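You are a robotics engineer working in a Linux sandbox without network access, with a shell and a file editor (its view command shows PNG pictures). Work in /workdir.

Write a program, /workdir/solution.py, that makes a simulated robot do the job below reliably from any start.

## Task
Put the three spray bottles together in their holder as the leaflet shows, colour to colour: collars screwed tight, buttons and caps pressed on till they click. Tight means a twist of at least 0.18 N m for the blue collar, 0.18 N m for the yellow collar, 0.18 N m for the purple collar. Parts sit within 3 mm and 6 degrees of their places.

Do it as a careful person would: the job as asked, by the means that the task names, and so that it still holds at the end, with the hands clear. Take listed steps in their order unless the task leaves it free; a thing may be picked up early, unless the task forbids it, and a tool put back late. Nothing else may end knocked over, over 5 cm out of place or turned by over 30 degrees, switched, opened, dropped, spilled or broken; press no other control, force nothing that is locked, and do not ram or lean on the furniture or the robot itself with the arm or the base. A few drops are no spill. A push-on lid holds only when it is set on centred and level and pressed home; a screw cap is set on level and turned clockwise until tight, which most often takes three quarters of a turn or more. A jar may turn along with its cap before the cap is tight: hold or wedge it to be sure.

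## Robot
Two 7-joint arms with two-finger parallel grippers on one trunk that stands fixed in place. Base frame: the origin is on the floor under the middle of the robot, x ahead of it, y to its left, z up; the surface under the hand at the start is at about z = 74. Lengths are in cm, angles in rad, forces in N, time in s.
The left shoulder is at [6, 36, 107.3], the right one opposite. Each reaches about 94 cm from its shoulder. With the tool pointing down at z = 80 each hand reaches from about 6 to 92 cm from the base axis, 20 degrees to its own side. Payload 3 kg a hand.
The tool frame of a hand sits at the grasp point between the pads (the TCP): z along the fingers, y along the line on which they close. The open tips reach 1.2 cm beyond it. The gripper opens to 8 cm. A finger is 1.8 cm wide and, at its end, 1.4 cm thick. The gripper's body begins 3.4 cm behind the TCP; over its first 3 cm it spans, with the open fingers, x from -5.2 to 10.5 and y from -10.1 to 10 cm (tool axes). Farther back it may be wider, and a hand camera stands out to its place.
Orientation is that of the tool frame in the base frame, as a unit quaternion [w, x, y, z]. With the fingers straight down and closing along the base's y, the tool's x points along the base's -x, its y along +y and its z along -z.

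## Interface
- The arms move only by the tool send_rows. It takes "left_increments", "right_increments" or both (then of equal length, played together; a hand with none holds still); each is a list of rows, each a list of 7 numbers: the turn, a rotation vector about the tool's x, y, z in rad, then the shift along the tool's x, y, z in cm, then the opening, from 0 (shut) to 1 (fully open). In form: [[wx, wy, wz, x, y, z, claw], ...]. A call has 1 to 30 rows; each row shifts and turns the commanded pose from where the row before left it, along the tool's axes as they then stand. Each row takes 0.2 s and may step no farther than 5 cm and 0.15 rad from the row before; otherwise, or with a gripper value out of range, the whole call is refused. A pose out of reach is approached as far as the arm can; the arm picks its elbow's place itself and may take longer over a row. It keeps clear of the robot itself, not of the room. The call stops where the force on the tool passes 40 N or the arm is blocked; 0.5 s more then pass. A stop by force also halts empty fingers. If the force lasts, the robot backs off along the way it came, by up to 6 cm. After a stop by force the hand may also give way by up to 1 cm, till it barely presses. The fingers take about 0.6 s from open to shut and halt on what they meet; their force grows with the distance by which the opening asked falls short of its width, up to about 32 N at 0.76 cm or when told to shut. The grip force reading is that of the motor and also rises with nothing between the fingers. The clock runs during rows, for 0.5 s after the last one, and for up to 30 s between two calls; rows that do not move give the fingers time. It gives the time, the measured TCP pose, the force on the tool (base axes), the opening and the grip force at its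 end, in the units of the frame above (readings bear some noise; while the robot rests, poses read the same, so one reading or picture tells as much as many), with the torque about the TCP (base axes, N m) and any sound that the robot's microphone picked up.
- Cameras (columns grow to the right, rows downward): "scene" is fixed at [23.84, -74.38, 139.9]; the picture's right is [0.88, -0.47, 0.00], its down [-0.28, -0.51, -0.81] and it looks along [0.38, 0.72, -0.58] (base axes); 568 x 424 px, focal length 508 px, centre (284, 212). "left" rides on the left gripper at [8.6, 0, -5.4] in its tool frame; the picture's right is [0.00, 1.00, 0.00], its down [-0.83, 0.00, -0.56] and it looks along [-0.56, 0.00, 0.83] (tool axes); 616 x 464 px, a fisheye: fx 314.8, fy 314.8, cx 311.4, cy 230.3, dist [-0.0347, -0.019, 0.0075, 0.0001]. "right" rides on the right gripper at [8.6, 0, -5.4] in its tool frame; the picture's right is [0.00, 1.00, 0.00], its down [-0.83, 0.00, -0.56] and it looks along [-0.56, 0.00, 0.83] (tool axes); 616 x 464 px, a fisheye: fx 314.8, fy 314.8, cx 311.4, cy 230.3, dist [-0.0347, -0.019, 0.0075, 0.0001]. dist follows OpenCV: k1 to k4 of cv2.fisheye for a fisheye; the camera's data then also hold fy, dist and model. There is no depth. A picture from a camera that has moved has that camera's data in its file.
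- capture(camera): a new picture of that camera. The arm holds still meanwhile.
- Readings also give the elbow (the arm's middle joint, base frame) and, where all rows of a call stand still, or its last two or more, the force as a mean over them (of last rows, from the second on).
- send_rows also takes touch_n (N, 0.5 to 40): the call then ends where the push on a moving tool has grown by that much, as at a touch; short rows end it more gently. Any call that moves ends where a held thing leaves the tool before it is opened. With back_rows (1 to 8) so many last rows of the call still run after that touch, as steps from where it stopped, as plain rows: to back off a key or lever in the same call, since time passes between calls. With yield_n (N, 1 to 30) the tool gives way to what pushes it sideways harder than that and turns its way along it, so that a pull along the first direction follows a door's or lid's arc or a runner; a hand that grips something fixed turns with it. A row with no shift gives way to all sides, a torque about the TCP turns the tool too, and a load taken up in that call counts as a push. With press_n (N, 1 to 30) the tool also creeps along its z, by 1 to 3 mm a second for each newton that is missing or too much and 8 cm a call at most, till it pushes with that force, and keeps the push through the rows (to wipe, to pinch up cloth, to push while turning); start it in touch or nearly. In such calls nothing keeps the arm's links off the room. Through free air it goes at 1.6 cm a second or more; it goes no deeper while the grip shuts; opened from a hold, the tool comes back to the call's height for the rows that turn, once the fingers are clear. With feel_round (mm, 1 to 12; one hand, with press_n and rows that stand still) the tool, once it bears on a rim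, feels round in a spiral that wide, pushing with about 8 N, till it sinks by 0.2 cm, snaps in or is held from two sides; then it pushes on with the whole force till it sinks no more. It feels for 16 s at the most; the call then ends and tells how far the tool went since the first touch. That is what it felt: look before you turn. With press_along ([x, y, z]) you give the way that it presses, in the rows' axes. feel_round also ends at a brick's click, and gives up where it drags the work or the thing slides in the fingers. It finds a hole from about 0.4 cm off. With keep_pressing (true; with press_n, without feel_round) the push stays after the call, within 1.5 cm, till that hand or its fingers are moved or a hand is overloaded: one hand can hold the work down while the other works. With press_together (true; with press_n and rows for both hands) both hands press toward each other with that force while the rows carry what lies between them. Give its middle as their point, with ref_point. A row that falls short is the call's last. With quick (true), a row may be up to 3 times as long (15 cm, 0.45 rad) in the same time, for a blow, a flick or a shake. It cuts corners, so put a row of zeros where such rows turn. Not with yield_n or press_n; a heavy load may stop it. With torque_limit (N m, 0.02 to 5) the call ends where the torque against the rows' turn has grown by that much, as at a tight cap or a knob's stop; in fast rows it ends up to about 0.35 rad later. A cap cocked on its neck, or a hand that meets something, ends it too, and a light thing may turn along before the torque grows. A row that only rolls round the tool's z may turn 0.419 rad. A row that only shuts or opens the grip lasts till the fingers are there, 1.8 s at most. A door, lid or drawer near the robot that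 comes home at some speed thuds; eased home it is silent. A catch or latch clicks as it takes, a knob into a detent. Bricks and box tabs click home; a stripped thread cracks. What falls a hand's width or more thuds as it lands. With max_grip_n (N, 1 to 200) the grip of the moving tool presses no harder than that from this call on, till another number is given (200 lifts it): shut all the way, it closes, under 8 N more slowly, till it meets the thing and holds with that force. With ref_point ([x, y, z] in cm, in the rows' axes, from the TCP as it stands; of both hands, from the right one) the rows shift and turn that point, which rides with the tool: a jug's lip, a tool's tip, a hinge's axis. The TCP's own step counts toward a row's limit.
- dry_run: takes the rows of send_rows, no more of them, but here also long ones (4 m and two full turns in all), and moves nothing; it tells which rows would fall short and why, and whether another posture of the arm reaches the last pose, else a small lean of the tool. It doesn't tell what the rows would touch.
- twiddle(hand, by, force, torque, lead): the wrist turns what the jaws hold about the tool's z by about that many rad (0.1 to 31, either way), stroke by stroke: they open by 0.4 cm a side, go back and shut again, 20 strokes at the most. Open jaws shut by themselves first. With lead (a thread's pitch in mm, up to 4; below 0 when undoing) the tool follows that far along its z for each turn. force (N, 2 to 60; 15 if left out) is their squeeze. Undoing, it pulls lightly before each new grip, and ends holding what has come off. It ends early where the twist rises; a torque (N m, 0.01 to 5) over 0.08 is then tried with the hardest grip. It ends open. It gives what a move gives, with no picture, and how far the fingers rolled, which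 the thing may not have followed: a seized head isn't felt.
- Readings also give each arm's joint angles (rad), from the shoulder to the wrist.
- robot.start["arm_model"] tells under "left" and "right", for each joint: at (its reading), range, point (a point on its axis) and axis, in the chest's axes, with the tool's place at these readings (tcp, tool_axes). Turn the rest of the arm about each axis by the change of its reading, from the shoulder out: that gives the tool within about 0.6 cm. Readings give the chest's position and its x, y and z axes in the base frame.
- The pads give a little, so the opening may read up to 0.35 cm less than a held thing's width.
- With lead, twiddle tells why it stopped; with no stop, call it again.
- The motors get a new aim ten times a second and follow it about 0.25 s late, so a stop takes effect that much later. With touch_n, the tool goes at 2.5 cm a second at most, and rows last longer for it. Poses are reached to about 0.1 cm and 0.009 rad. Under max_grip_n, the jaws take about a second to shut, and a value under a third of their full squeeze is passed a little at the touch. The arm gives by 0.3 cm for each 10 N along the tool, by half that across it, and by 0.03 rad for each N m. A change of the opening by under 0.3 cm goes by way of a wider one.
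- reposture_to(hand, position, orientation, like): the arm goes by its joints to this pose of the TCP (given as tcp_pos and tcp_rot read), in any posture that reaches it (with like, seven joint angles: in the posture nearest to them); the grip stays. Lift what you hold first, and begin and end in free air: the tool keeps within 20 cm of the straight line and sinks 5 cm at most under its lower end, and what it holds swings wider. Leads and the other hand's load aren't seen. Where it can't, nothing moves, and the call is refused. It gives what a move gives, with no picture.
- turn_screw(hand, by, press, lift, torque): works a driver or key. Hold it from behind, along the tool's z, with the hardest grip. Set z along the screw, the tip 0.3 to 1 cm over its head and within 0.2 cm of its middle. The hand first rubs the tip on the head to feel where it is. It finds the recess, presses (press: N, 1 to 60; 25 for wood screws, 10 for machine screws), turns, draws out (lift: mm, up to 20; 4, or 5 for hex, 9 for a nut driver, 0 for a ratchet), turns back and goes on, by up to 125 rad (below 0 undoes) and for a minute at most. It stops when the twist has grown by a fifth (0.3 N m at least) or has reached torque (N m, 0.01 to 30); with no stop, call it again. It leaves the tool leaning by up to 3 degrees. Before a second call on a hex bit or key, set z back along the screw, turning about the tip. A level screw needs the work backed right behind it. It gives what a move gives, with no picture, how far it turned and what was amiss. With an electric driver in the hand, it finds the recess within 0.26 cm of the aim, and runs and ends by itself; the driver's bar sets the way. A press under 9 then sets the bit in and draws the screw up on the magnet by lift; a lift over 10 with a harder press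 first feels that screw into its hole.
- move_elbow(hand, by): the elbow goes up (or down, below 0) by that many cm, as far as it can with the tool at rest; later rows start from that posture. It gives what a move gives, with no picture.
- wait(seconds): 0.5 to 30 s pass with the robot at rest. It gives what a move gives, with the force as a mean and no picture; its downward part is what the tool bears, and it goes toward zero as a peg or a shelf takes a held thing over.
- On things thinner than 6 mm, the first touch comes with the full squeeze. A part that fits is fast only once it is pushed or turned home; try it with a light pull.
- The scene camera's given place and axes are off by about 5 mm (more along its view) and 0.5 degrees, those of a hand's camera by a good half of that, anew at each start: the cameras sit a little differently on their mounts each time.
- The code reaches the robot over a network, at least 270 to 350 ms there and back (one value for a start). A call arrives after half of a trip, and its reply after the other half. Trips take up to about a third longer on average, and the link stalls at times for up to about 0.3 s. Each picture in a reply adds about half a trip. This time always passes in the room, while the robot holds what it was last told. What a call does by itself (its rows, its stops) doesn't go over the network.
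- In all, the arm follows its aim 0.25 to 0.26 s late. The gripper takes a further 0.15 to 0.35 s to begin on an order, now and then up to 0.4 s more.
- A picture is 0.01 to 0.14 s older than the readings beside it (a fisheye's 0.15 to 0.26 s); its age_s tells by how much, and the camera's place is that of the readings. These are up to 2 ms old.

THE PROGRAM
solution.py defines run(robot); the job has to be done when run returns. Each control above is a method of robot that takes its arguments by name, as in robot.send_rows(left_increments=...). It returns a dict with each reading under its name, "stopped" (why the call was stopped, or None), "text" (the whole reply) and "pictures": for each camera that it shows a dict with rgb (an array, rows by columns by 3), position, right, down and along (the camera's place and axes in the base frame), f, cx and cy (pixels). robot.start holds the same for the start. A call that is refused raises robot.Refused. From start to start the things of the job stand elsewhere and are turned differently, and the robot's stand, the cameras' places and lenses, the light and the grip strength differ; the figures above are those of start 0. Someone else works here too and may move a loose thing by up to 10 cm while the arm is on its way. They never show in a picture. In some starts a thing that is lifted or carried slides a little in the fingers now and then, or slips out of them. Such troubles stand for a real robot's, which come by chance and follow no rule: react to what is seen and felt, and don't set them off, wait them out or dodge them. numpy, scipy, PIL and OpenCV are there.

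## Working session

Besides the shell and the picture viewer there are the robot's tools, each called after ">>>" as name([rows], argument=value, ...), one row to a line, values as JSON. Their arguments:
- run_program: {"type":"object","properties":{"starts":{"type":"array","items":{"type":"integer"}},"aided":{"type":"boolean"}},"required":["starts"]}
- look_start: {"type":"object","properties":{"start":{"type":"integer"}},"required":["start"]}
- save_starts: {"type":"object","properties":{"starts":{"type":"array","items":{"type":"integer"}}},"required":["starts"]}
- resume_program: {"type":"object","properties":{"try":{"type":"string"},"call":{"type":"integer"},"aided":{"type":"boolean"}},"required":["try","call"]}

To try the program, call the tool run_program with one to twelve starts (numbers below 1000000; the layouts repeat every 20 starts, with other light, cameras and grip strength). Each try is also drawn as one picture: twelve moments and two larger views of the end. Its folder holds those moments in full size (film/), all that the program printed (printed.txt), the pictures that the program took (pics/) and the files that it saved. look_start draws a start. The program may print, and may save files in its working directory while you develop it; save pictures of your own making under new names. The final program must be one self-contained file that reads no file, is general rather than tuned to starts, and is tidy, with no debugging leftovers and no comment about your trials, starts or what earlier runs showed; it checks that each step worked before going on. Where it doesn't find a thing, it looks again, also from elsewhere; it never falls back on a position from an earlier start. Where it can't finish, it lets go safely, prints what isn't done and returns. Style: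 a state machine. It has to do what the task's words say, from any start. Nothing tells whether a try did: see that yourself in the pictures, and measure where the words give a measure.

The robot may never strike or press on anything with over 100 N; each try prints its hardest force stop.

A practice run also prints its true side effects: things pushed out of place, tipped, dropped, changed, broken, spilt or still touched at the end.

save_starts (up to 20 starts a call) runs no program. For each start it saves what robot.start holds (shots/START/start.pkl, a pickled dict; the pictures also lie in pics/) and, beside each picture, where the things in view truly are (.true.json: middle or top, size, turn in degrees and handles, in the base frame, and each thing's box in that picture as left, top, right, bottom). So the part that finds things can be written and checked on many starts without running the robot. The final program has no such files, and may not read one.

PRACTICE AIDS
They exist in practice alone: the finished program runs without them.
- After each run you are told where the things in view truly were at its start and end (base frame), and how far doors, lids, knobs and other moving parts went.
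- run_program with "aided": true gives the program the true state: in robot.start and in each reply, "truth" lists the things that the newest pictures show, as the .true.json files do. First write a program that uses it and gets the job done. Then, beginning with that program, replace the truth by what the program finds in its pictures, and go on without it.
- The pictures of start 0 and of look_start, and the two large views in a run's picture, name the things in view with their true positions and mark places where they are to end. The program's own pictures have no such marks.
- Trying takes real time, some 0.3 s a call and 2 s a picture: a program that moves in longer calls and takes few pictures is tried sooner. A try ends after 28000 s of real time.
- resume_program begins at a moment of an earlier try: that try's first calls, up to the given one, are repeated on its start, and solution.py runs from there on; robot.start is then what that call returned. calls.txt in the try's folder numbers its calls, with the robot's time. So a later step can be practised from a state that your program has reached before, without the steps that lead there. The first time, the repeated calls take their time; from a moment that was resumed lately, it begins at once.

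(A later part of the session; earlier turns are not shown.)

```bash
cd /workdir; cat dev/src/d_plan.py
```

```text
# ---------------------------------------------------------------- what is known of the table

ORDER = ("bottle", "pump", "collar", "button", "cap")


def colour_of(kind, bottle):
    return "white" if kind in ("pump", "button") else bottle


class Scene:
    def __init__(self):
        self.holder = self.stand = self.leaflet = None
        self.loose = []                                     # parts that are not home yet
        self.strays = []                                    # what looks like a part but can't be grasped
        self.stacks = {colour: [] for colour in COLOURS}    # parts in the pockets, lowest first
        self.doubt = np.zeros(WORKSPACE.shape[:2])          # cells that may hold something else
        self.foreign = np.zeros(WORKSPACE.shape[:2], bool)  # cells on and round things of other jobs
        self.front = 0.0                                    # x of the table's front edge

    def fixtures(self):
        return [thing for thing in (self.holder, self.stand, self.leaflet) if thing]

    @property
    def back(self):
        """How far ahead the table is known to reach; a wall may stand right behind that."""
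        if self.leaflet is None:
            return self.holder.pos[0] + 42
        foot = self.leaflet.boxes()[1]
        return max(foot.centre[0] + foot.extent[0], self.holder.pos[0] + 40)

    def things(self, without=()):
        everything = self.fixtures() + self.loose + self.strays + sum(self.stacks.values(), [])
        return [thing for thing in everything if thing not in without]

    def seat_of(self, kind, colour):
        """A part as it will stand when it is home."""
        stack = self.stacks[colour]
        pos = self.holder.pocket(colour) + SHAPES[kind].seat * UP
        if stack:
            pos[:2] = [part for part in stack if part.kind != "button"][-1].pos[:2]
        return Part(kind, colour_of(kind, colour), pos, self.holder.rot)

    def loose_like(self, model):
        return [part for part in self.loose if part.name == model.name]

    def add_parts(self, views, kind, colour, count):
        """Takes up as many parts of a kind and colour as are missing, if the pictures show them."""
        found = []
        if kind == "pump" and self.stand:
            slots = [self.stand.pos + self.stand.rot @ [0, y, 0] for y in Stand.SLOTS]
            found = [sight_part(views, Part(kind, colour, slot), 1.0, self.fixtures()) for slot in slots]
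        elif kind != "pump" and count:
            found = find_parts(views, kind, colour, self.things())
        self.add_found(found, count)
        if kind == "pump" and self.stand:
            self.centre_stand()

    def centre_stand(self):
        """Corrects the stand's rough place by the pumps in its slots."""
        pumps = [within(part, self.stand.pos, self.stand.rot).pos for part in self.loose if part.kind == "pump"]
        pumps = np.array([pos for pos in pumps if abs(pos[2]) < 0.3 and abs(pos[0]) < 1.5]).reshape(-1, 3)
        slots = np.array([min(Stand.SLOTS, key=lambda slot: abs(slot - y)) for y in pumps[:, 1]])
        if len(set(slots)) > 1:
            slant, across = np.polyfit(slots, pumps[:, 0], 1)
            shift = self.stand.rot @ [across, np.mean(pumps[:, 1] - slots), 0]
            self.stand.pos, self.stand.rot = self.stand.pos + shift, spun(-slant) @ self.stand.rot

    def add_found(self, found, count):
        """Takes up the first few of some scored sightings that are sure and new."""
        for part, score in found:
            known = any(part.is_at(other) for other in self.loose + self.strays)
            if count and score > FOUND and not known and not self.is_foreign(part):
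                self.loose.append(part)
                count -= 1

    def add_seated(self, views, kind, colour):
        """Takes up a part that has come to stand on its seat or above it."""
        stack = self.stacks[colour]
        part, score = sight_seated(views, self.seat_of(kind, colour), stack, self.things(without=stack))
        if score > 0.5:
            self.loose.append(part)

    def follow_stand(self, views):
        """If the stand has been moved, notes its new place and forgets the pumps at the old one."""
        new = find_stand(views, 1) if self.stand is None or stand_is_gone(views, self.stand) else None
        if new:
            self.stand = new
            self.loose = [part for part in self.loose if part.kind != "pump" or part.lying]

    def refit_stack(self, view, colour, others=()):
        """Updates the places of the parts in a pocket, within their play, if the picture bears them out."""
        stack, pocket = self.stacks[colour], self.holder.pocket(colour)
        blockers = self.things(without=stack) + list(others)
        found, _ = locate([view], [stack], 0.25, blockers)
        found, support = fit([view], found, (0.1, 0.1, 0, 0, 0, 0.04), blockers)
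        for i, part in enumerate(found if support > 0.6 else ()):
            rest = blockers + found[:i] + found[i + 1:]
            (single,), own = fit([view], [part], (0.05, 0.05, 0, 0, 0, 0), rest)
            part = single if own > 0.6 and len(view.edges_of([single], rest)) > 28 else part
            if np.linalg.norm((part.pos - pocket)[:2]) < 0.3:
                stack[i] = part

    def top_sits(self, view, colour, rise, slack):
        """Tells whether the picture shows the top part of a stack upright, so much above its seat."""
        self.refit_stack(view, colour)
        top = self.stacks[colour][-1:]
        (seen,), support = fit([view], top, (0.05, 0.05, 0.3, 0.03, 0.03, 0), self.things(without=top))
        error = seen.pos[2] - self.seat_of(seen.kind, colour).pos[2] - rise
        return support > 0.55 and abs(error) < slack and seen.tilt < 0.08

    def note_doubts(self, views):
        """Marks what is neither bare table nor a known thing; on the table it weighs more."""
        bare, cells = bare_table(views), WORKSPACE + TABLE * UP
        doubt = ~bare
        for box in boxes_of(self.things()):
            doubt &= box.gap(cells + 0.3 * UP) > 1.5
        patches, _ = ndimage.label(bare)
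        table = patches == np.bincount(patches[bare]).argmax()
        hull = cv2.convexHull(np.argwhere(table)[:, ::-1].astype(np.int32))
        inside = cv2.fillConvexPoly(np.zeros(bare.shape, np.uint8), hull, 1)
        self.doubt = ndimage.binary_opening(doubt, np.ones((3, 3))) * (0.15 + 0.85 * inside)
        self.front = np.percentile(WORKSPACE[table][:, 0], 4)
        shown = doubt & (sum(view.sees(cells, self.fixtures()) for view in views) > 1)
        patches, _ = ndimage.label(shown & ndimage.binary_erosion(inside, iterations=int(6 / CELL), border_value=1))
        clutter = (patches > 0) & (np.bincount(patches.ravel())[patches] * CELL ** 2 > 30)
        beyond = ndimage.binary_opening(shown, np.ones((14, 14))) | (inside.cumsum(axis=0) < 3)
        self.foreign = ndimage.binary_dilation(clutter, iterations=int(3.5 / CELL)) | beyond

    def is_foreign(self, part):
        return self.foreign[cells_under(part.middle)]

    def doubts_under(self, points, height=11.0):
        """For those of the points that are low, the doubt about the place under them."""
        return self.doubt[cells_under(points[points[:, 2] < TABLE + height])]

    def ventures(self, skin, pose):
        """Tells whether the hand is low over ground beside or behind the job, where furniture may stand."""
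        points = skin @ pose.rot.T + pose.pos
        return np.count_nonzero(self.doubts_under(points[points[:, 0] > self.front], 22.0)) > 5

    def roomy_spots(self, near):
        """Bare places on the table, far from tall things, the best first."""
        spots = WORKSPACE[::4, ::4] + TABLE * UP
        room = np.minimum(CELL * ndimage.distance_transform_edt(self.doubt == 0)[::4, ::4] - 4, 8.0)
        for thing in self.things():
            small = isinstance(thing, Part) and thing.kind != "bottle"
            for box in thing.boxes():
                room = np.minimum(room, 2 * box.gap(spots) - 6 if small else box.gap(spots) - 6)
        score = room - 0.08 * np.linalg.norm(spots - near, axis=-1)
        return spots[room > 0][np.argsort(-score[room > 0])]


# ---------------------------------------------------------------- choosing poses

PITCHES = (0.0, 0.1, -0.1, 0.2, -0.2, 0.3, -0.3, 0.4, -0.4, 0.5, -0.5, 0.65, 0.8)
OFFSETS = (0.0, 0.3, -0.3, 0.6, -0.6)
HOVER = 7.0
AWKWARD = 4.0
CEILING = 110.0


@dataclass(eq=False)
class Plan:
    """How a part is picked up, and whether it then goes home or is only set down elsewhere."""
    part: Part
    arm: Arm = None
    grasp: Pose = None
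    cost: float = math.inf
    homeward: bool = True
    spare: float = 0.0      # the further opening that a lying part needs if it is taken askew


def cheapest(plans):
    return min(plans, key=lambda plan: plan.cost)


def stand_in(part):
    """An upright part in the place of a lying one."""
    return replace(part, pos=np.r_[part.middle[:2], part.lowest], rot=np.eye(3))


def gripped(part, arm):
    """A part in the tool frame, as the fingers have centred and squared it."""
    held = within(part, arm.pose.pos, arm.rot)
    axis, closing = unit(held.rot[:, 2] * [1, 0, 1]), np.array([0.0, 1.0, 0.0])
    return replace(held, pos=held.pos * [1, 0, 1], rot=np.column_stack([np.cross(closing, axis), closing, axis]))


def upright_pitch(held):
    """The pitch at which a part, given in the tool frame, stands upright."""
    return math.atan2(held.rot[0, 2], -held.rot[2, 2])


def resting_pitch(held):
    """The pitch for setting a held part down, and how many quarter turns it then lacks to upright."""
    upright, low, high = upright_pitch(held), min(PITCHES), max(PITCHES)
    pitches = [upright - math.copysign(quarters * math.pi / 2, upright) for quarters in range(3)]
    quarters = next(i for i, pitch in enumerate(pitches) if low - 0.32 < pitch < high + 0.32)
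    return min(high, max(low, pitches[quarters])), quarters


def holding_pose(held, seat, yaw):
    """The tool pose at which the held part stands upright on the seat."""
    pose = Pose(seat.pos, yaw, upright_pitch(held))
    return replace(pose, pos=seat.pos - pose.rot @ held.pos)


def grasp_pose(part, yaw, pitch, offset=0.0):
    """The pose in which the fingers hold a part and their tips stay above its lowest face."""
    pose, shape = Pose(part.pos, yaw, pitch), part.shape
    lean = math.acos(min(1.0, abs(pose.rot[:, 2] @ part.rot[:, 2])))
    height = shape.grip + tip_depth(lean) - tip_depth(0.0)
    pos = part.at(shape.top - height if part.tilt > 2.4 else height) + spun(yaw) @ [offset, 0, 0]
    pos[2] = max(pos[2], part.lowest + tip_depth(pitch) + 0.2)
    return replace(pose, pos=pos)


class Planner:
    def __init__(self, scene, arms):
        self.scene, self.arms = scene, arms
        self.failed = []        # plans that have failed

    def yaws_for(self, arm, part):
        """The yaws at which the fingers close squarely on a part."""
        if part.lying:
            square, step = math.atan2(part.rot[1, 2], part.rot[0, 2]), math.pi
        elif part.kind == "bottle":
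            square, step = heading(part.rot), math.pi / 2
        else:
            nearest = min(self.scene.fixtures(), key=lambda thing: thing.boxes()[0].gap(part.pos))
            square, step = heading(nearest.rot), math.pi / 16
        bearing = arm.bearing(part.pos)
        yaws = bearing + wrapped(square - bearing, step) + spread(2 * math.pi, step)
        return [yaw for yaw in yaws if TWIST_RANGE[0] <= arm.side * (yaw - bearing) <= TWIST_RANGE[1]]

    def crowding(self, skin, pose, wrist, boxes):
        """How tight a pose is for the hand; infinite if it would touch something."""
        body = HAND_SKIN @ pose.rot.T + pose.pos
        room = min(clearance(skin, pose, boxes, 1.6, 0.12), 2 * (body[:, 2].min() - TABLE))
        if wrist[2] < TABLE + 22:
            room = min(room, min(box.gap(wrist) for box in boxes) - WRIST_RADIUS)
        if room < 0.12:
            return math.inf
        doubt = min(3.0, self.scene.doubts_under(body).sum() / 80)
        return 2.0 * (1.6 - room) ** 2 + 20 * max(0.0, 0.4 - room) + doubt

    def best_pose(self, arm, options, part, things, bound=math.inf, spare=0.0):
        """Of poses with their own costs, the one with the least strain and crowding, and its cost."""
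        things = [thing for thing in things
                  if not isinstance(thing, Part) or np.linalg.norm((thing.middle - part.middle)[:2]) > 0.8]
        boxes, skin = boxes_of(things), hand_skin(part.shape.width + spare + FINGER_ROOM)
        near = [thing for thing in things if np.linalg.norm(thing.pos - part.pos) < 25]
        ranked = [(cost + max(arm.strain(pose), arm.strain(pose.raised(12))), pose) for pose, cost in options]
        best = None, math.inf
        for cost, pose in sorted(ranked, key=lambda item: item[0]):
            if cost >= min(bound, best[1]):
                break
            eye, mark = pose.pos + pose.rot @ arm.camera.seat_pos, part.at(max(0.3, part.shape.top - 2))[None]
            cost += self.crowding(skin, pose, arm.wrist(pose), boxes)
            if cost < best[1]:
                cost += sum(any(thing.covers(eye + rise * UP, mark)[0] for thing in near) for rise in (3, HOVER))
                best = min(best, (pose, cost), key=lambda item: item[1])
        return best

    def grasps(self, arm, part, pitch, offset, homeward):
        """The grasps at one pitch and offset, each with its cost."""
        for yaw in self.yaws_for(arm, part):
            pose = grasp_pose(part, yaw, pitch, offset)
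            _, quarters = resting_pitch(within(part, pose.pos, pose.rot))
            if quarters == 0 or not homeward:
                failures = sum(plan.arm is arm and plan.part.is_at(part) and abs(plan.grasp.yaw - yaw) < 0.5
                               and abs(plan.grasp.pitch - pitch) < 0.25 for plan in self.failed)
                yield pose, 8 * quarters + 5 * failures

    def picking(self, part, busy_arm, seat=None, things=None, spare=0.0):
        """The arm and grasp that suit picking a part up and, given its seat, putting it home."""
        best, things = Plan(part), things or self.scene.things()
        offsets = OFFSETS[:1] if part.lying or part.kind in ("bottle", "pump") else OFFSETS
        for offset, pitch, arm in itertools.product(offsets, PITCHES, self.arms):
            cost = 2.5 * abs(pitch) + 7 * abs(offset) + 0.3 * (arm is not busy_arm)
            hides_seat = seat and part.kind in ("collar", "cap") and pitch > 0.55
            if cost >= best.cost or hides_seat:
                continue
            options = self.grasps(arm, part, pitch, offset, bool(seat))
            grasp, picking = self.best_pose(arm, options, part, things, best.cost - cost, spare)
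            cost += picking
            if seat and grasp:
                cost += self.placing(arm, within(part, grasp.pos, grasp.rot), seat, grasp.yaw, best.cost - cost)[1]
            if cost < best.cost:
                best = Plan(part, arm, grasp, cost, bool(seat), spare)
        return best

    def picking_askew(self, part, busy_arm):
        """A plan to move a short part that lies where the fingers can't close on it squarely."""
        if not part.lying or part.kind in ("bottle", "pump"):
            return Plan(part)
        spare = math.hypot(part.shape.width, part.shape.top) - part.shape.width
        return replace(self.picking(stand_in(part), busy_arm, spare=spare), part=part)

    def placing(self, arm, held, seat, yaw_now, bound=math.inf):
        options = [(holding_pose(held, seat, yaw), 0.03 * abs(yaw - yaw_now)) for yaw in self.yaws_for(arm, seat)]
        return self.best_pose(arm, options, seat, self.scene.things(), bound)

    def fetching(self, seat, busy_arm):
        """The plan for a seat; failing that, one that stands its part up, or moves it or a neighbour away."""
        parts = self.scene.loose_like(seat)
        plan = cheapest([Plan(None)] + [self.picking(part, busy_arm, seat) for part in parts
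                                        if part.tilt < 0.3 or part.kind == "pump"])
        neighbours = [other for other in self.scene.loose if other not in parts and other.kind != "pump"
                      and any(np.linalg.norm(other.pos - part.pos) < 12 for part in parts)]
        for others, picking in ((parts, self.picking), (parts, self.picking_askew), (neighbours, self.picking)):
            if others and plan.arm is None:
                plan = cheapest(picking(part, busy_arm) for part in others)
        return plan

    def screwing(self, collar, busy_arm):
        plans = []
        for arm in self.arms:
            options = [(grasp_pose(collar, yaw, 0.0), 0.5 * (arm is not busy_arm))
                       for yaw in self.yaws_for(arm, collar)]
            plans.append(Plan(collar, arm, *self.best_pose(arm, options, collar, self.scene.things())))
        return cheapest(plans)

    def parking(self, arm, held):
        """A pose that sets the held part down where it can be picked up well; None if it can't stand."""
        if held.kind == "pump":
            return None
        pitch, quarters = resting_pitch(held)
        leans = (min(PITCHES), max(PITCHES)) if quarters else (0.0,)
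        rot = Pose(arm.pose.pos, 0.0, pitch).rot
        height = max(0.1 + tip_depth(pitch), -carried(held, 0.0, rot).lowest)
        best = None, math.inf
        for spot in self.scene.roomy_spots(arm.pose.pos)[:600:10]:
            pos, options = spot + height * UP, []
            for yaw in arm.bearing(spot) + spread(math.pi, math.pi / 8):
                later = max(arm.strain(Pose(pos, yaw, lean)) for lean in leans)
                options.append((Pose(pos, yaw, pitch), later + 0.03 * abs(yaw - arm.pose.yaw)))
            found = self.best_pose(arm, options, replace(held, pos=spot), self.scene.things(), best[1])
            best = min(best, found, key=lambda item: item[1])
            if best[1] < 1.0:
                break
        return best[0]

    def crossing(self, arm, goal, opening, held):
        """Poses that lead from above the hand to above the goal. A load stays low, so that it can't fall far."""
        start, boxes = arm.pose, boxes_of(self.scene.things()) + [TABLE_TOP]
        skin = np.vstack([hand_skin(opening)[::5]] + [box.skin(1.0) for box in (held.boxes() if held else [])])
        radius = min(40.0, *(np.linalg.norm((pose.pos - arm.shoulder)[:2]) for pose in (start, goal)))
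        stride, margin = (CARRYING_STRIDE, 2.0) if held else (STRIDE, 2.5)
        length = max(np.linalg.norm((goal.pos - start.pos)[:2]), abs(goal.yaw - start.yaw) * STRIDE / TURN_STRIDE)
        poses = [start.towards(goal, k) for k in np.linspace(0, 1, 2 + int(1.1 * length / stride))]
        for pose in poses:
            outward = (pose.pos - arm.shoulder) * [1, 1, 0]
            pose.pos += unit(outward) * max(0.0, radius - np.linalg.norm(outward))

        def is_clear(pose):
            if held:
                unsure = (self.scene.doubts_under(skin @ pose.rot.T + pose.pos) > 0.5).sum() > 5
            else:
                unsure = self.scene.ventures(skin, pose)
            return not unsure and clearance(skin, pose, boxes, margin, margin) >= margin

        levels = np.arange(start.pos[2] + margin if held else max(start.pos[2], goal.pos[2]), CEILING, 1.0)
        needs = [next((z for z in levels if is_clear(pose.at_height(z))), CEILING) for pose in poses]
        needs[-1] = max(needs[-1], goal.pos[2])
        needs = ndimage.maximum_filter1d(needs, 3 if held else 2 * len(poses))
        heights = np.minimum(np.maximum.accumulate(needs), np.maximum.accumulate(needs[::-1])[::-1])
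        return [pose.at_height(z) for pose, z in zip(poses, heights)]

    def clearing(self, busy_arm):
        """A plan to move a part away that the filled holder would hem in; None if there is no need."""
        scene = self.scene
        for part in scene.loose:
            if part.kind in ORDER[2:] and scene.holder.boxes()[0].gap(part.pos) < 10:
                stacks = [scene.seat_of(kind, colour) for kind in ORDER[:ORDER.index(part.kind) + 1]
                          for colour in COLOURS]
                later = self.picking(part, busy_arm, things=scene.fixtures() + stacks)
                if later.cost > AWKWARD and (now := self.picking(part, busy_arm)).cost < later.cost:
                    return now
        return None
```

```bash
cd /workdir; cat dev/src/e_job.py
```

```text
# ---------------------------------------------------------------- the state machine

class State(Enum):
    SURVEY = auto()
    CALIBRATE = auto()
    MAP = auto()
    CHOOSE = auto()
    SEARCH = auto()
    APPROACH = auto()
    GRASP = auto()
    PARK = auto()
    CARRY = auto()
    SEAT = auto()
    RELEASE = auto()
    SCREW = auto()
    RECOVER = auto()
    FINISH = auto()
    DONE = auto()


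SURVEY_POSES = ((44, 42, 0.35), (46, 14, 0.35), (58, 14, 0.0), (58, 38, 0.1))
STEEP, SLANTING = (0.3, 0.1, 0.5, -0.15), (-0.15, 0.1, 0.35, 0.6)     # pitches to look from
SNAPPING = ("button", "cap")
ALIGNED = 0.08
PATIENCE = 14           # setbacks allowed in one step
TIGHT = 0.18


class Job:
    def __init__(self, robot):
        self.robot = robot
        self.arms = [Arm(robot, "right"), Arm(robot, "left")]
        self.arm = None         # the arm that is away from its home pose
        self.scene = Scene()
        self.planner = Planner(self.scene, self.arms)
        self.views = []
        self.steps = [(kind, colour) for kind in ORDER for colour in COLOURS]
        self.undone = []
        self.setbacks = 0
        self.plan = Plan(None)  # how the part at hand is picked up
        self.held = None        # the part between the fingers, in the tool frame
        self.lost = None        # a part to look for, at its last known place
        self.missed = []        # parts that were not there when the hand came for them
        self.parking = None     # the pose in which the held part is to be set down

    def run(self):
        """Each state does one thing and names the state that follows; a setback leads to RECOVER."""
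        actions = {State.SURVEY: self.survey, State.CALIBRATE: self.calibrate, State.MAP: self.map,
                   State.CHOOSE: self.choose, State.SEARCH: self.search, State.APPROACH: self.approach,
                   State.GRASP: self.grasp, State.PARK: self.park, State.CARRY: self.carry,
                   State.SEAT: self.seat, State.RELEASE: self.release, State.SCREW: self.screw,
                   State.RECOVER: self.recover, State.FINISH: self.finish}
        state = State.SURVEY
        while state is not State.DONE:
            try:
                state = actions[state]()
            except (Setback, self.robot.Refused) as setback:
                print(f"{state.name.lower()}: {setback}")
                self.setbacks += 1
                state = State.RECOVER if self.setbacks < 2 * PATIENCE else State.DONE

    # ---- moving about

    def use(self, arm):
        """Only one arm at a time works over the table."""
        if self.arm not in (None, arm):
            self.travel(self.arm.home, FULL_OPENING)
        self.arm = arm

    def travel(self, goal, opening=None):
        """Goes up, across at a safe height, and down to the goal."""
        arm, stride = self.arm, CARRYING_STRIDE if self.held else STRIDE
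        first, *way = self.planner.crossing(arm, goal, max(arm.width, opening or 0), self.held)
        stopped = first.pos[2] > arm.pose.pos[2] + 0.2 and arm.follow([first], stride)
        if not stopped:
            if first.pos[2] > 92 and not self.held:
                arm.straighten()
            arm.opening = arm.opening if opening is None else opening
            stopped = arm.follow(way + [goal], stride)
        self.check_grip()
        if stopped:
            raise Setback("the arm was stopped on its way")
        if np.linalg.norm(arm.pose.pos - goal.pos) > 1.5:
            raise Setback("the arm fell short")

    def check_grip(self):
        held, arm = self.held, self.arm
        if held and arm.width < 0.25:
            self.held, self.lost = None, carried(held, arm.pose.pos, arm.rot)
            raise Setback(f"the {held} has left the fingers")

    def look_from(self, arm, pose):
        """A picture from a pose, or from as near to it as the arm gets."""
        try:
            self.use(arm)
            self.travel(pose, FULL_OPENING)
        except Setback as setback:
            print(f"look: {setback}")
        return self.arm.look()

    def look_pose(self, arm, point, twist, distance, pitches=STEEP):
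        """A pose that shows a point with the wrist at a given twist; None if there is none."""
        scene = self.scene
        boxes, skin = boxes_of(scene.things()) + [TABLE_TOP], hand_skin(FULL_OPENING)[::5]
        fronts = [thing for thing in scene.things() if all(box.gap(point) > 0.3 for box in thing.boxes())]
        for extra, pitch in itertools.product((0, 4, 9), pitches):
            rot = Pose(point, arm.yaw_for(point, twist), pitch).rot
            eye = point - (distance + extra) * rot @ arm.camera.seat_rot[:, 2]
            pose = Pose(eye - rot @ arm.camera.seat_pos, arm.yaw_for(point, twist), pitch)
            hidden = pitches is SLANTING and any(thing.covers(eye, point[None])[0] for thing in fronts)
            farthest = pose.pos[0] + max(PALM[0].half[1], (skin @ pose.rot[0]).max())
            if hidden or farthest > scene.back or arm.strain(pose) > 1.5 or scene.ventures(skin, pose):
                continue
            if clearance(skin, pose, boxes, 3.0) >= 3.0:
                return pose
        return None

    def look_round(self, point, twists, distance=28.0, pitches=STEEP):
        """Pictures of a point from several sides, taken one by one as they are asked for."""
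        for twist in twists:
            for arm in sorted(self.arms, key=lambda arm: arm.remoteness(point) + 12 * (arm is not self.arm)):
                pose = self.look_pose(arm, point, twist, distance, pitches)
                if pose:
                    yield self.look_from(arm, pose)
                    break

    def busy_arm_first(self):
        return sorted(self.arms, key=lambda arm: arm is not self.arm)

    # ---- getting to know the table

    def survey(self):
        self.arm, scene = self.arms[1], self.scene
        for yaw in (0.0, -0.6):
            for arm in self.arms:
                poses = [Pose(np.array([x, y * arm.side, 104.0]), yaw * arm.side, pitch)
                         for x, y, pitch in SURVEY_POSES]
                self.views += [self.look_from(arm, pose) for pose in poses]
                arm.camera.learn_table([view for view in self.views if view.camera is arm.camera])
            scene.holder, scene.stand = find_holder(self.views), find_stand(self.views, len(COLOURS))
            scene.leaflet = find_leaflet(self.views, bare_table(self.views))
            if len(scene.fixtures()) == 3:
                break
        if scene.holder is None:
            print("the holder was not found")
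            return State.FINISH
        return State.CALIBRATE

    def calibrate(self):
        scene = self.scene
        for arm in self.busy_arm_first():
            for twists in ((1.2, -0.2, -1.5, -2.7), (-2.0, -0.8, 0.6)):
                poses = [self.look_pose(arm, scene.holder.pos, twist, 25.0) for twist in twists]
                self.views += [self.look_from(arm, pose) for pose in poses if pose]
                own = [view for view in self.views if view.camera is arm.camera]
                holder, support = calibrate(arm.camera, own, scene.holder)
                if support > 0.8:
                    scene.holder = holder
                    break
        return State.MAP

    def map(self):
        """Finds the parts: first the coloured ones, so that the rest can be told from other clutter."""
        scene, places = self.scene, self.hiding_places()
        while True:
            self.add_missing(COLOURS)
            scene.note_doubts(self.views)
            self.add_missing(["white"])
            if not self.missing() or not places:
                break
            self.views += self.look_round(places.pop(0), (-2.8, -1.4))
        scene.note_doubts(self.views)
        return State.CHOOSE

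    def missing(self):
        """How many parts of each kind and colour are still needed and have no known place."""
        needed = Counter((kind, colour_of(kind, colour)) for kind, colour in self.steps)
        return needed - Counter(part.name for part in self.scene.loose)

    def add_missing(self, colours):
        for (kind, colour), count in self.missing().items():
            if colour in colours:
                self.scene.add_parts(self.views, kind, colour, count)

    def hiding_places(self):
        """Points on the table to look at again: behind the tall things, then all over."""
        scene = self.scene
        places = [thing.pos + thing.rot @ [6, 0, 0] for thing in (scene.stand, scene.holder) if thing]
        places += [np.array([x, y, 0.0]) for x, y in ((35, -40), (35, 0), (35, 40), (70, 40), (70, 5), (70, -35))]
        return [np.r_[place[:2], TABLE] for place in places]

    def search(self):
        """Looks for the lost part, first round its last known place, then everywhere."""
        scene, lost, seat, inspected = self.scene, self.lost, self.seat_now(), []
        self.lost = None
        for point in [np.r_[lost.pos[:2], TABLE]] + self.hiding_places():
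            views = list(self.look_round(point, (-0.2, -1.4, -2.6)))
            if lost.kind == "pump":
                scene.follow_stand(views)
                scene.add_parts(views, *lost.name, self.missing()[lost.name])
            if lost.name == seat.name and self.missing()[lost.name]:
                scene.add_seated(views, *self.steps[0])
            leads = find_fallen(views, lost, point, 24.0, scene.things()) if self.missing()[lost.name] else []
            for lead in [lead for lead, score in leads if score > 0.35 and not scene.is_foreign(lead)][:3]:
                if self.missing()[lost.name] and not any(map(lead.is_at, inspected)):
                    inspected.append(lead)
                    self.inspect(lead, views)
            if not self.missing()[lost.name] or lost.name != seat.name or scene.loose_like(seat):
                return State.CHOOSE
        return self.give_up("none was found that could be grasped")

    def inspect(self, lead, wide_views):
        """Looks closely at what may be a part, from all sides, and takes it up if it is one."""
        scene = self.scene
        scene.strays.append(lead)
        views = list(self.look_round(lead.middle, (-2.8, -1.4, 0.0, 1.3), 21.0, SLANTING))
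        scene.strays.remove(lead)
        views += wide_views[:max(0, 3 - len(views))]
        scene.add_found(find_fallen(views, lead, lead.middle, 6.0, scene.things()), 1)

    # ---- choosing what to do

    def seat_now(self):
        return self.scene.seat_of(*self.steps[0])

    def advance(self):
        self.steps.pop(0)
        self.setbacks = 0
        return State.CHOOSE

    def give_up(self, reason):
        """Leaves this step, and what would go on top of it, undone."""
        kind, colour = self.steps[0]
        self.undone.append(f"{kind} of the {colour} bottle: {reason}")
        self.undone += [f"{k} of the {c} bottle" for k, c in self.steps[1:] if c == colour]
        self.steps[1:] = [step for step in self.steps[1:] if step[1] != colour]
        return self.advance()

    def choose(self):
        if not self.steps:
            return State.FINISH
        if self.setbacks > PATIENCE:
            return self.give_up("too many setbacks")
        scene, seat = self.scene, self.seat_now()
        if any(part.kind == seat.kind == "collar" for part in scene.stacks[self.steps[0][1]]):
            return State.SCREW
        if not scene.loose_like(seat):
            self.lost = seat
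            return State.SEARCH
        clearing = seat.kind == "bottle" and self.setbacks < 4 and self.planner.clearing(self.arm)
        self.plan = clearing or self.planner.fetching(seat, self.arm)
        if self.plan.arm:
            return State.APPROACH
        print(f"there is no room to grasp the {seat}")
        scene.strays += scene.loose_like(seat)
        scene.loose = [part for part in scene.loose if part not in scene.strays]
        return State.CHOOSE

    # ---- picking up and setting down

    def approach(self):
        """Goes above the part, and corrects its place and the grasp by a close picture."""
        plan, old, scene = self.plan, self.plan.part, self.scene
        self.use(plan.arm)
        self.travel(plan.grasp.raised(HOVER), old.shape.width + plan.spare + FINGER_ROOM)
        part = resight(plan.arm.look(), old, scene.things(without=[old]))
        if part is None and not any(map(old.is_at, self.missed)):
            self.lose(old, "is not where it was seen")
        part = part or old
        turn = part.rot @ old.rot.T
        pos = part.pos + turn @ (plan.grasp.pos - old.pos)
        grasp = Pose(pos, plan.grasp.yaw + heading(turn), plan.grasp.pitch)
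        change = np.linalg.norm(grasp.pos - plan.grasp.pos) + 3 * abs(heading(turn))
        old.pos, old.rot, plan.grasp = part.pos, part.rot, grasp
        if change > 0.6:
            self.setbacks += 1
            return State.CHOOSE
        return State.GRASP

    def lose(self, part, why):
        """Forgets where a part is; what has failed several times at one place is taken for no part."""
        self.scene.loose.remove(part)
        self.missed.append(part)
        if sum(map(part.is_at, self.missed)) > 2:
            self.scene.strays.append(part)
        self.lost = part
        raise Setback(f"the {part} {why}")

    def grasp(self):
        arm, plan, part = self.arm, self.plan, self.plan.part
        stopped = arm.follow([plan.grasp.raised(HOVER - 1), plan.grasp.raised(0.3)], stride=1.0, touch_n=4)
        if stopped and arm.pose.pos[2] > plan.grasp.pos[2] + 0.6:
            self.lose(part, "was not reached, the hand met something on its way down")
        arm.follow([plan.grasp], touch_n=4)
        arm.set_opening(0.0)
        if arm.width < 0.5 or not plan.spare and abs(arm.width - part.shape.width) > 0.35:
            self.lose(part, "was not between the fingers")
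        self.scene.loose.remove(part)
        self.held = gripped(stand_in(part) if plan.spare else part, arm)
        if plan.homeward:
            return State.CARRY
        self.parking = self.planner.parking(arm, self.held) or plan.grasp
        self.setbacks += 1
        return State.PARK

    def park(self):
        """Sets the held part down away from its seat."""
        arm, goal, held = self.arm, self.parking, self.held
        self.travel(goal.raised(4.0 - held.shape.bottom))
        if not arm.follow([goal.raised(0.5)], stride=0.5, touch_n=3):
            arm.shift(-0.8 * UP, stride=0.1, touch_n=3)
        self.check_grip()
        self.lost = carried(held, arm.pose.pos, arm.rot)
        self.let_go(HOVER)
        return State.SEARCH

    def let_go(self, rise):
        self.arm.set_opening(max(self.arm.width + FINGER_ROOM, self.arm.opening))
        self.held = None
        self.arm.shift(min(rise, max(0.0, 104 - self.arm.pose.pos[2])) * UP, stride=2.0)

    # ---- putting home

    def carry(self):
        seat = self.seat_now()
        goal, _ = self.planner.placing(self.arm, self.held, seat, self.arm.pose.yaw)
        if goal is None:
            raise Setback(f"there is no room to put the {self.held} home")
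        self.travel(goal.raised(seat.shape.entry + 2.0))
        return State.SEAT

    def held_in(self, view):
        return carried(self.held, view.tool_pos, view.tool_rot)

    def check_hold(self):
        """Notes a slip of the held part if pictures from two heights agree on it. Returns the last one."""
        arm, things = self.arm, self.scene.things()
        view = arm.look()
        first = locate_slipped(view, self.held_in(view), things)
        if first is None:
            return view
        first = within(first, view.tool_pos, view.tool_rot)
        arm.shift(1.5 * UP)
        self.check_grip()
        view = arm.look()
        second = locate_slipped(view, self.held_in(view), things)
        if second and pixels_apart(view, second, carried(first, view.tool_pos, view.tool_rot)) < 5:
            self.held = within(second, view.tool_pos, view.tool_rot)
        return view

    def sight_seat(self, view, held):
        """The held part's seat, by the pocket or by what stands in it as the picture shows them."""
        scene, (kind, colour) = self.scene, self.steps[0]
        if kind != "bottle":
            scene.refit_stack(view, colour, [held])
            return self.seat_now()
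        blockers = scene.things(without=[scene.holder]) + [held]
        found, _ = locate([view], [[scene.holder]], 0.35, blockers)
        (holder,), support = fit([view], found, (0.2, 0.2, 0, 0, 0, 0.01), blockers)
        holder = holder if support > 0.45 else scene.holder
        return Part(kind, colour, holder.pocket(colour), holder.rot)

    def align(self, view, height, nudge):
        """Brings the held part over its seat, at a height above it, by what the camera shows.

        Returns the seat and the height of the grasp point at which the part is home.
        """
        arm = self.arm
        for round_ in range(4):
            view = arm.look() if round_ else view
            held, _ = locate_held(view, self.held_in(view), self.scene.things())
            seat = self.sight_seat(view, held)
            error = seat.pos + nudge + height * UP - held.pos
            turn = wrapped(heading(seat.rot) - heading(held.rot), math.pi / 2) if held.kind == "bottle" else 0.0
            home = holding_pose(self.held, seat, arm.pose.yaw + turn)
            if held.tilt < 0.03:
                home = replace(home, pos=arm.pose.pos + seat.pos - held.pos)
            goal = replace(home, pos=home.pos + nudge + height * UP)
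            miss = np.linalg.norm(error[:2]) + 2 * abs(turn) + 0.2 * abs(error[2]) + 2 * held.tilt
            if miss > ALIGNED:
                way = [goal.at_height(arm.pose.pos[2]), goal] if error[2] < -1 else [goal]
                arm.follow(way, stride=1.0, touch_n=4)
                self.check_grip()
            if miss < 3 * ALIGNED:
                break
        return seat, home.pos[2]

    def seat(self):
        """Lowers the part onto its seat; where it catches, tries again a little to the side."""
        arm, (kind, colour) = self.arm, self.steps[0]
        shape, snaps = SHAPES[kind], kind in SNAPPING
        arm.clicked = False
        for attempt in range(14):
            if abs(arm.width - shape.width) > 0.35:
                raise Setback(f"the {self.held} has slid too far in the fingers")
            view = self.check_hold()
            if self.held_in(view).tilt > 0.2 and self.setbacks < PATIENCE:
                self.setbacks += 1
                return State.CARRY
            nudge = 0.04 * math.sqrt(max(0, attempt - 1)) * spun(2.4 * attempt)[:, 0]
            seat, home = self.align(view, shape.snug + 0.25, nudge)
            down = home + shape.thread
            touched = arm.shift((down - 0.7 - arm.pose.pos[2]) * UP, stride=0.25, touch_n=8 if snaps else 3)
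            self.check_grip()
            caught = arm.pose.pos[2] > down + 0.25 and not arm.clicked
            if caught and (kind == "bottle" or attempt % 4 == 3 and kind != "collar"):
                arm.feel_way_down(12 if snaps else 7)
                self.check_grip()
            if arm.clicked or (touched or not snaps) and arm.pose.pos[2] < down + 0.25:
                if snaps:
                    arm.press_till_click()
                if arm.clicked or kind == "bottle":
                    arm.press(6)    # the bottle must stand on the pocket's floor when it is let go
                self.scene.stacks[colour].append(replace(seat, pos=seat.pos + shape.thread * UP))
                return State.RELEASE
            arm.shift(max(0.4, home + shape.snug + 0.25 - arm.pose.pos[2]) * UP)
        raise Setback(f"the {self.held} does not go home")

    def release(self):
        kind, colour = self.steps[0]
        shape, snaps = SHAPES[kind], kind in SNAPPING
        clicked = snaps and self.arm.clicked
        self.let_go(4.0)
        in_place = self.sits(colour, shape.thread, 0.4 if clicked else 0.22)
        if not in_place and not clicked:
            self.lost = self.scene.stacks[colour].pop()
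            raise Setback(f"the {self.lost} does not sit right")
        if snaps and not (in_place and clicked):
            doubt = "it clicked, but is not seen in its place" if clicked else "no click was heard"
            self.undone.append(f"{kind} of the {colour} bottle: {doubt}")
        return State.SCREW if shape.thread else self.advance()

    def sits(self, colour, rise, slack=0.22):
        """Tells whether the top part of a stack is seen upright, so much above its seat."""
        scene = self.scene
        others = self.look_round(scene.stacks[colour][-1].pos, (-0.2, -1.6), 18.0)
        views = itertools.chain([self.arm.look()], others)
        return any(scene.top_sits(view, colour, rise, slack) for view in views)

    def reach_collar(self, plan, height):
        """Puts the open fingers round the collar, which rests at a height above its seat."""
        arm, shape = self.arm, plan.part.shape
        pos = self.scene.stacks[self.steps[0][1]][-1].pos
        grasp = replace(plan.grasp, pos=np.r_[pos[:2], self.seat_now().pos[2] + height + shape.grip])
        arm.set_opening(shape.width + FINGER_ROOM)
        arm.follow([replace(grasp, pos=arm.pose.pos)])
        arm.follow([grasp], stride=1.0, touch_n=4)

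    def hover_over_collar(self, plan):
        self.use(plan.arm)
        self.travel(plan.grasp.raised(3.5), plan.part.shape.width + FINGER_ROOM)
        self.scene.refit_stack(plan.arm.look(), self.steps[0][1])

    def screw(self):
        """Runs the collar down, feels that it is tight and sees that it is low; else undoes it."""
        colour, thread = self.steps[0][1], SHAPES["collar"].thread
        stack = self.scene.stacks[colour]
        plan = self.planner.screwing(stack[-1], self.arm)
        if plan.grasp is None:
            return self.give_up("there is no room to turn it")
        self.hover_over_collar(plan)
        arm, wound, tight = plan.arm, 0.0, False
        for height in (thread, 0.1, 0.1):
            if not tight:
                self.reach_collar(plan, height)
                angle, stopped = arm.twiddle(16.0, TIGHT + 0.07)
                wound += angle
                if stopped:
                    self.reach_collar(plan, 0.1)
                    tight = arm.tighten(TIGHT)
        self.let_go(4.0)
        stack[-1] = replace(stack[-1], pos=np.r_[stack[-1].pos[:2], self.seat_now().pos[2]])
        if tight and self.sits(colour, 0.0):
            return self.advance()
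        self.hover_over_collar(plan)
        left = min(wound, 14.0) + 2.0
        while left > 0.5:
            self.reach_collar(plan, thread * max(0.0, 1 - left / 16))
            left -= max(1.0, arm.twiddle(-left, 3 * TIGHT)[0])
        self.lost = stack.pop()
        raise Setback(f"the {self.lost} does not screw down")

    # ---- when things go wrong, and the end

    def recover(self):
        """Puts back what is held, and gets the hand clear."""
        self.planner.failed.append(self.plan)
        if self.held and self.setbacks < PATIENCE + 3:
            self.parking = self.planner.parking(self.arm, self.held) or self.plan.grasp
            return State.PARK
        if self.held:
            self.arm.shift((TABLE - self.arm.pose.pos[2]) * UP, touch_n=3)
        self.let_go(HOVER)
        return State.SEARCH if self.lost and self.steps else State.CHOOSE

    def finish(self):
        self.travel(self.arm.home, FULL_OPENING)
        return State.DONE


def run(robot):
    job = Job(robot)
    job.run()
    undone = job.undone + [f"{kind} of the {colour} bottle" for kind, colour in job.steps]
    print("not done: " + "; ".join(undone) if undone else "all three bottles are put together")
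```

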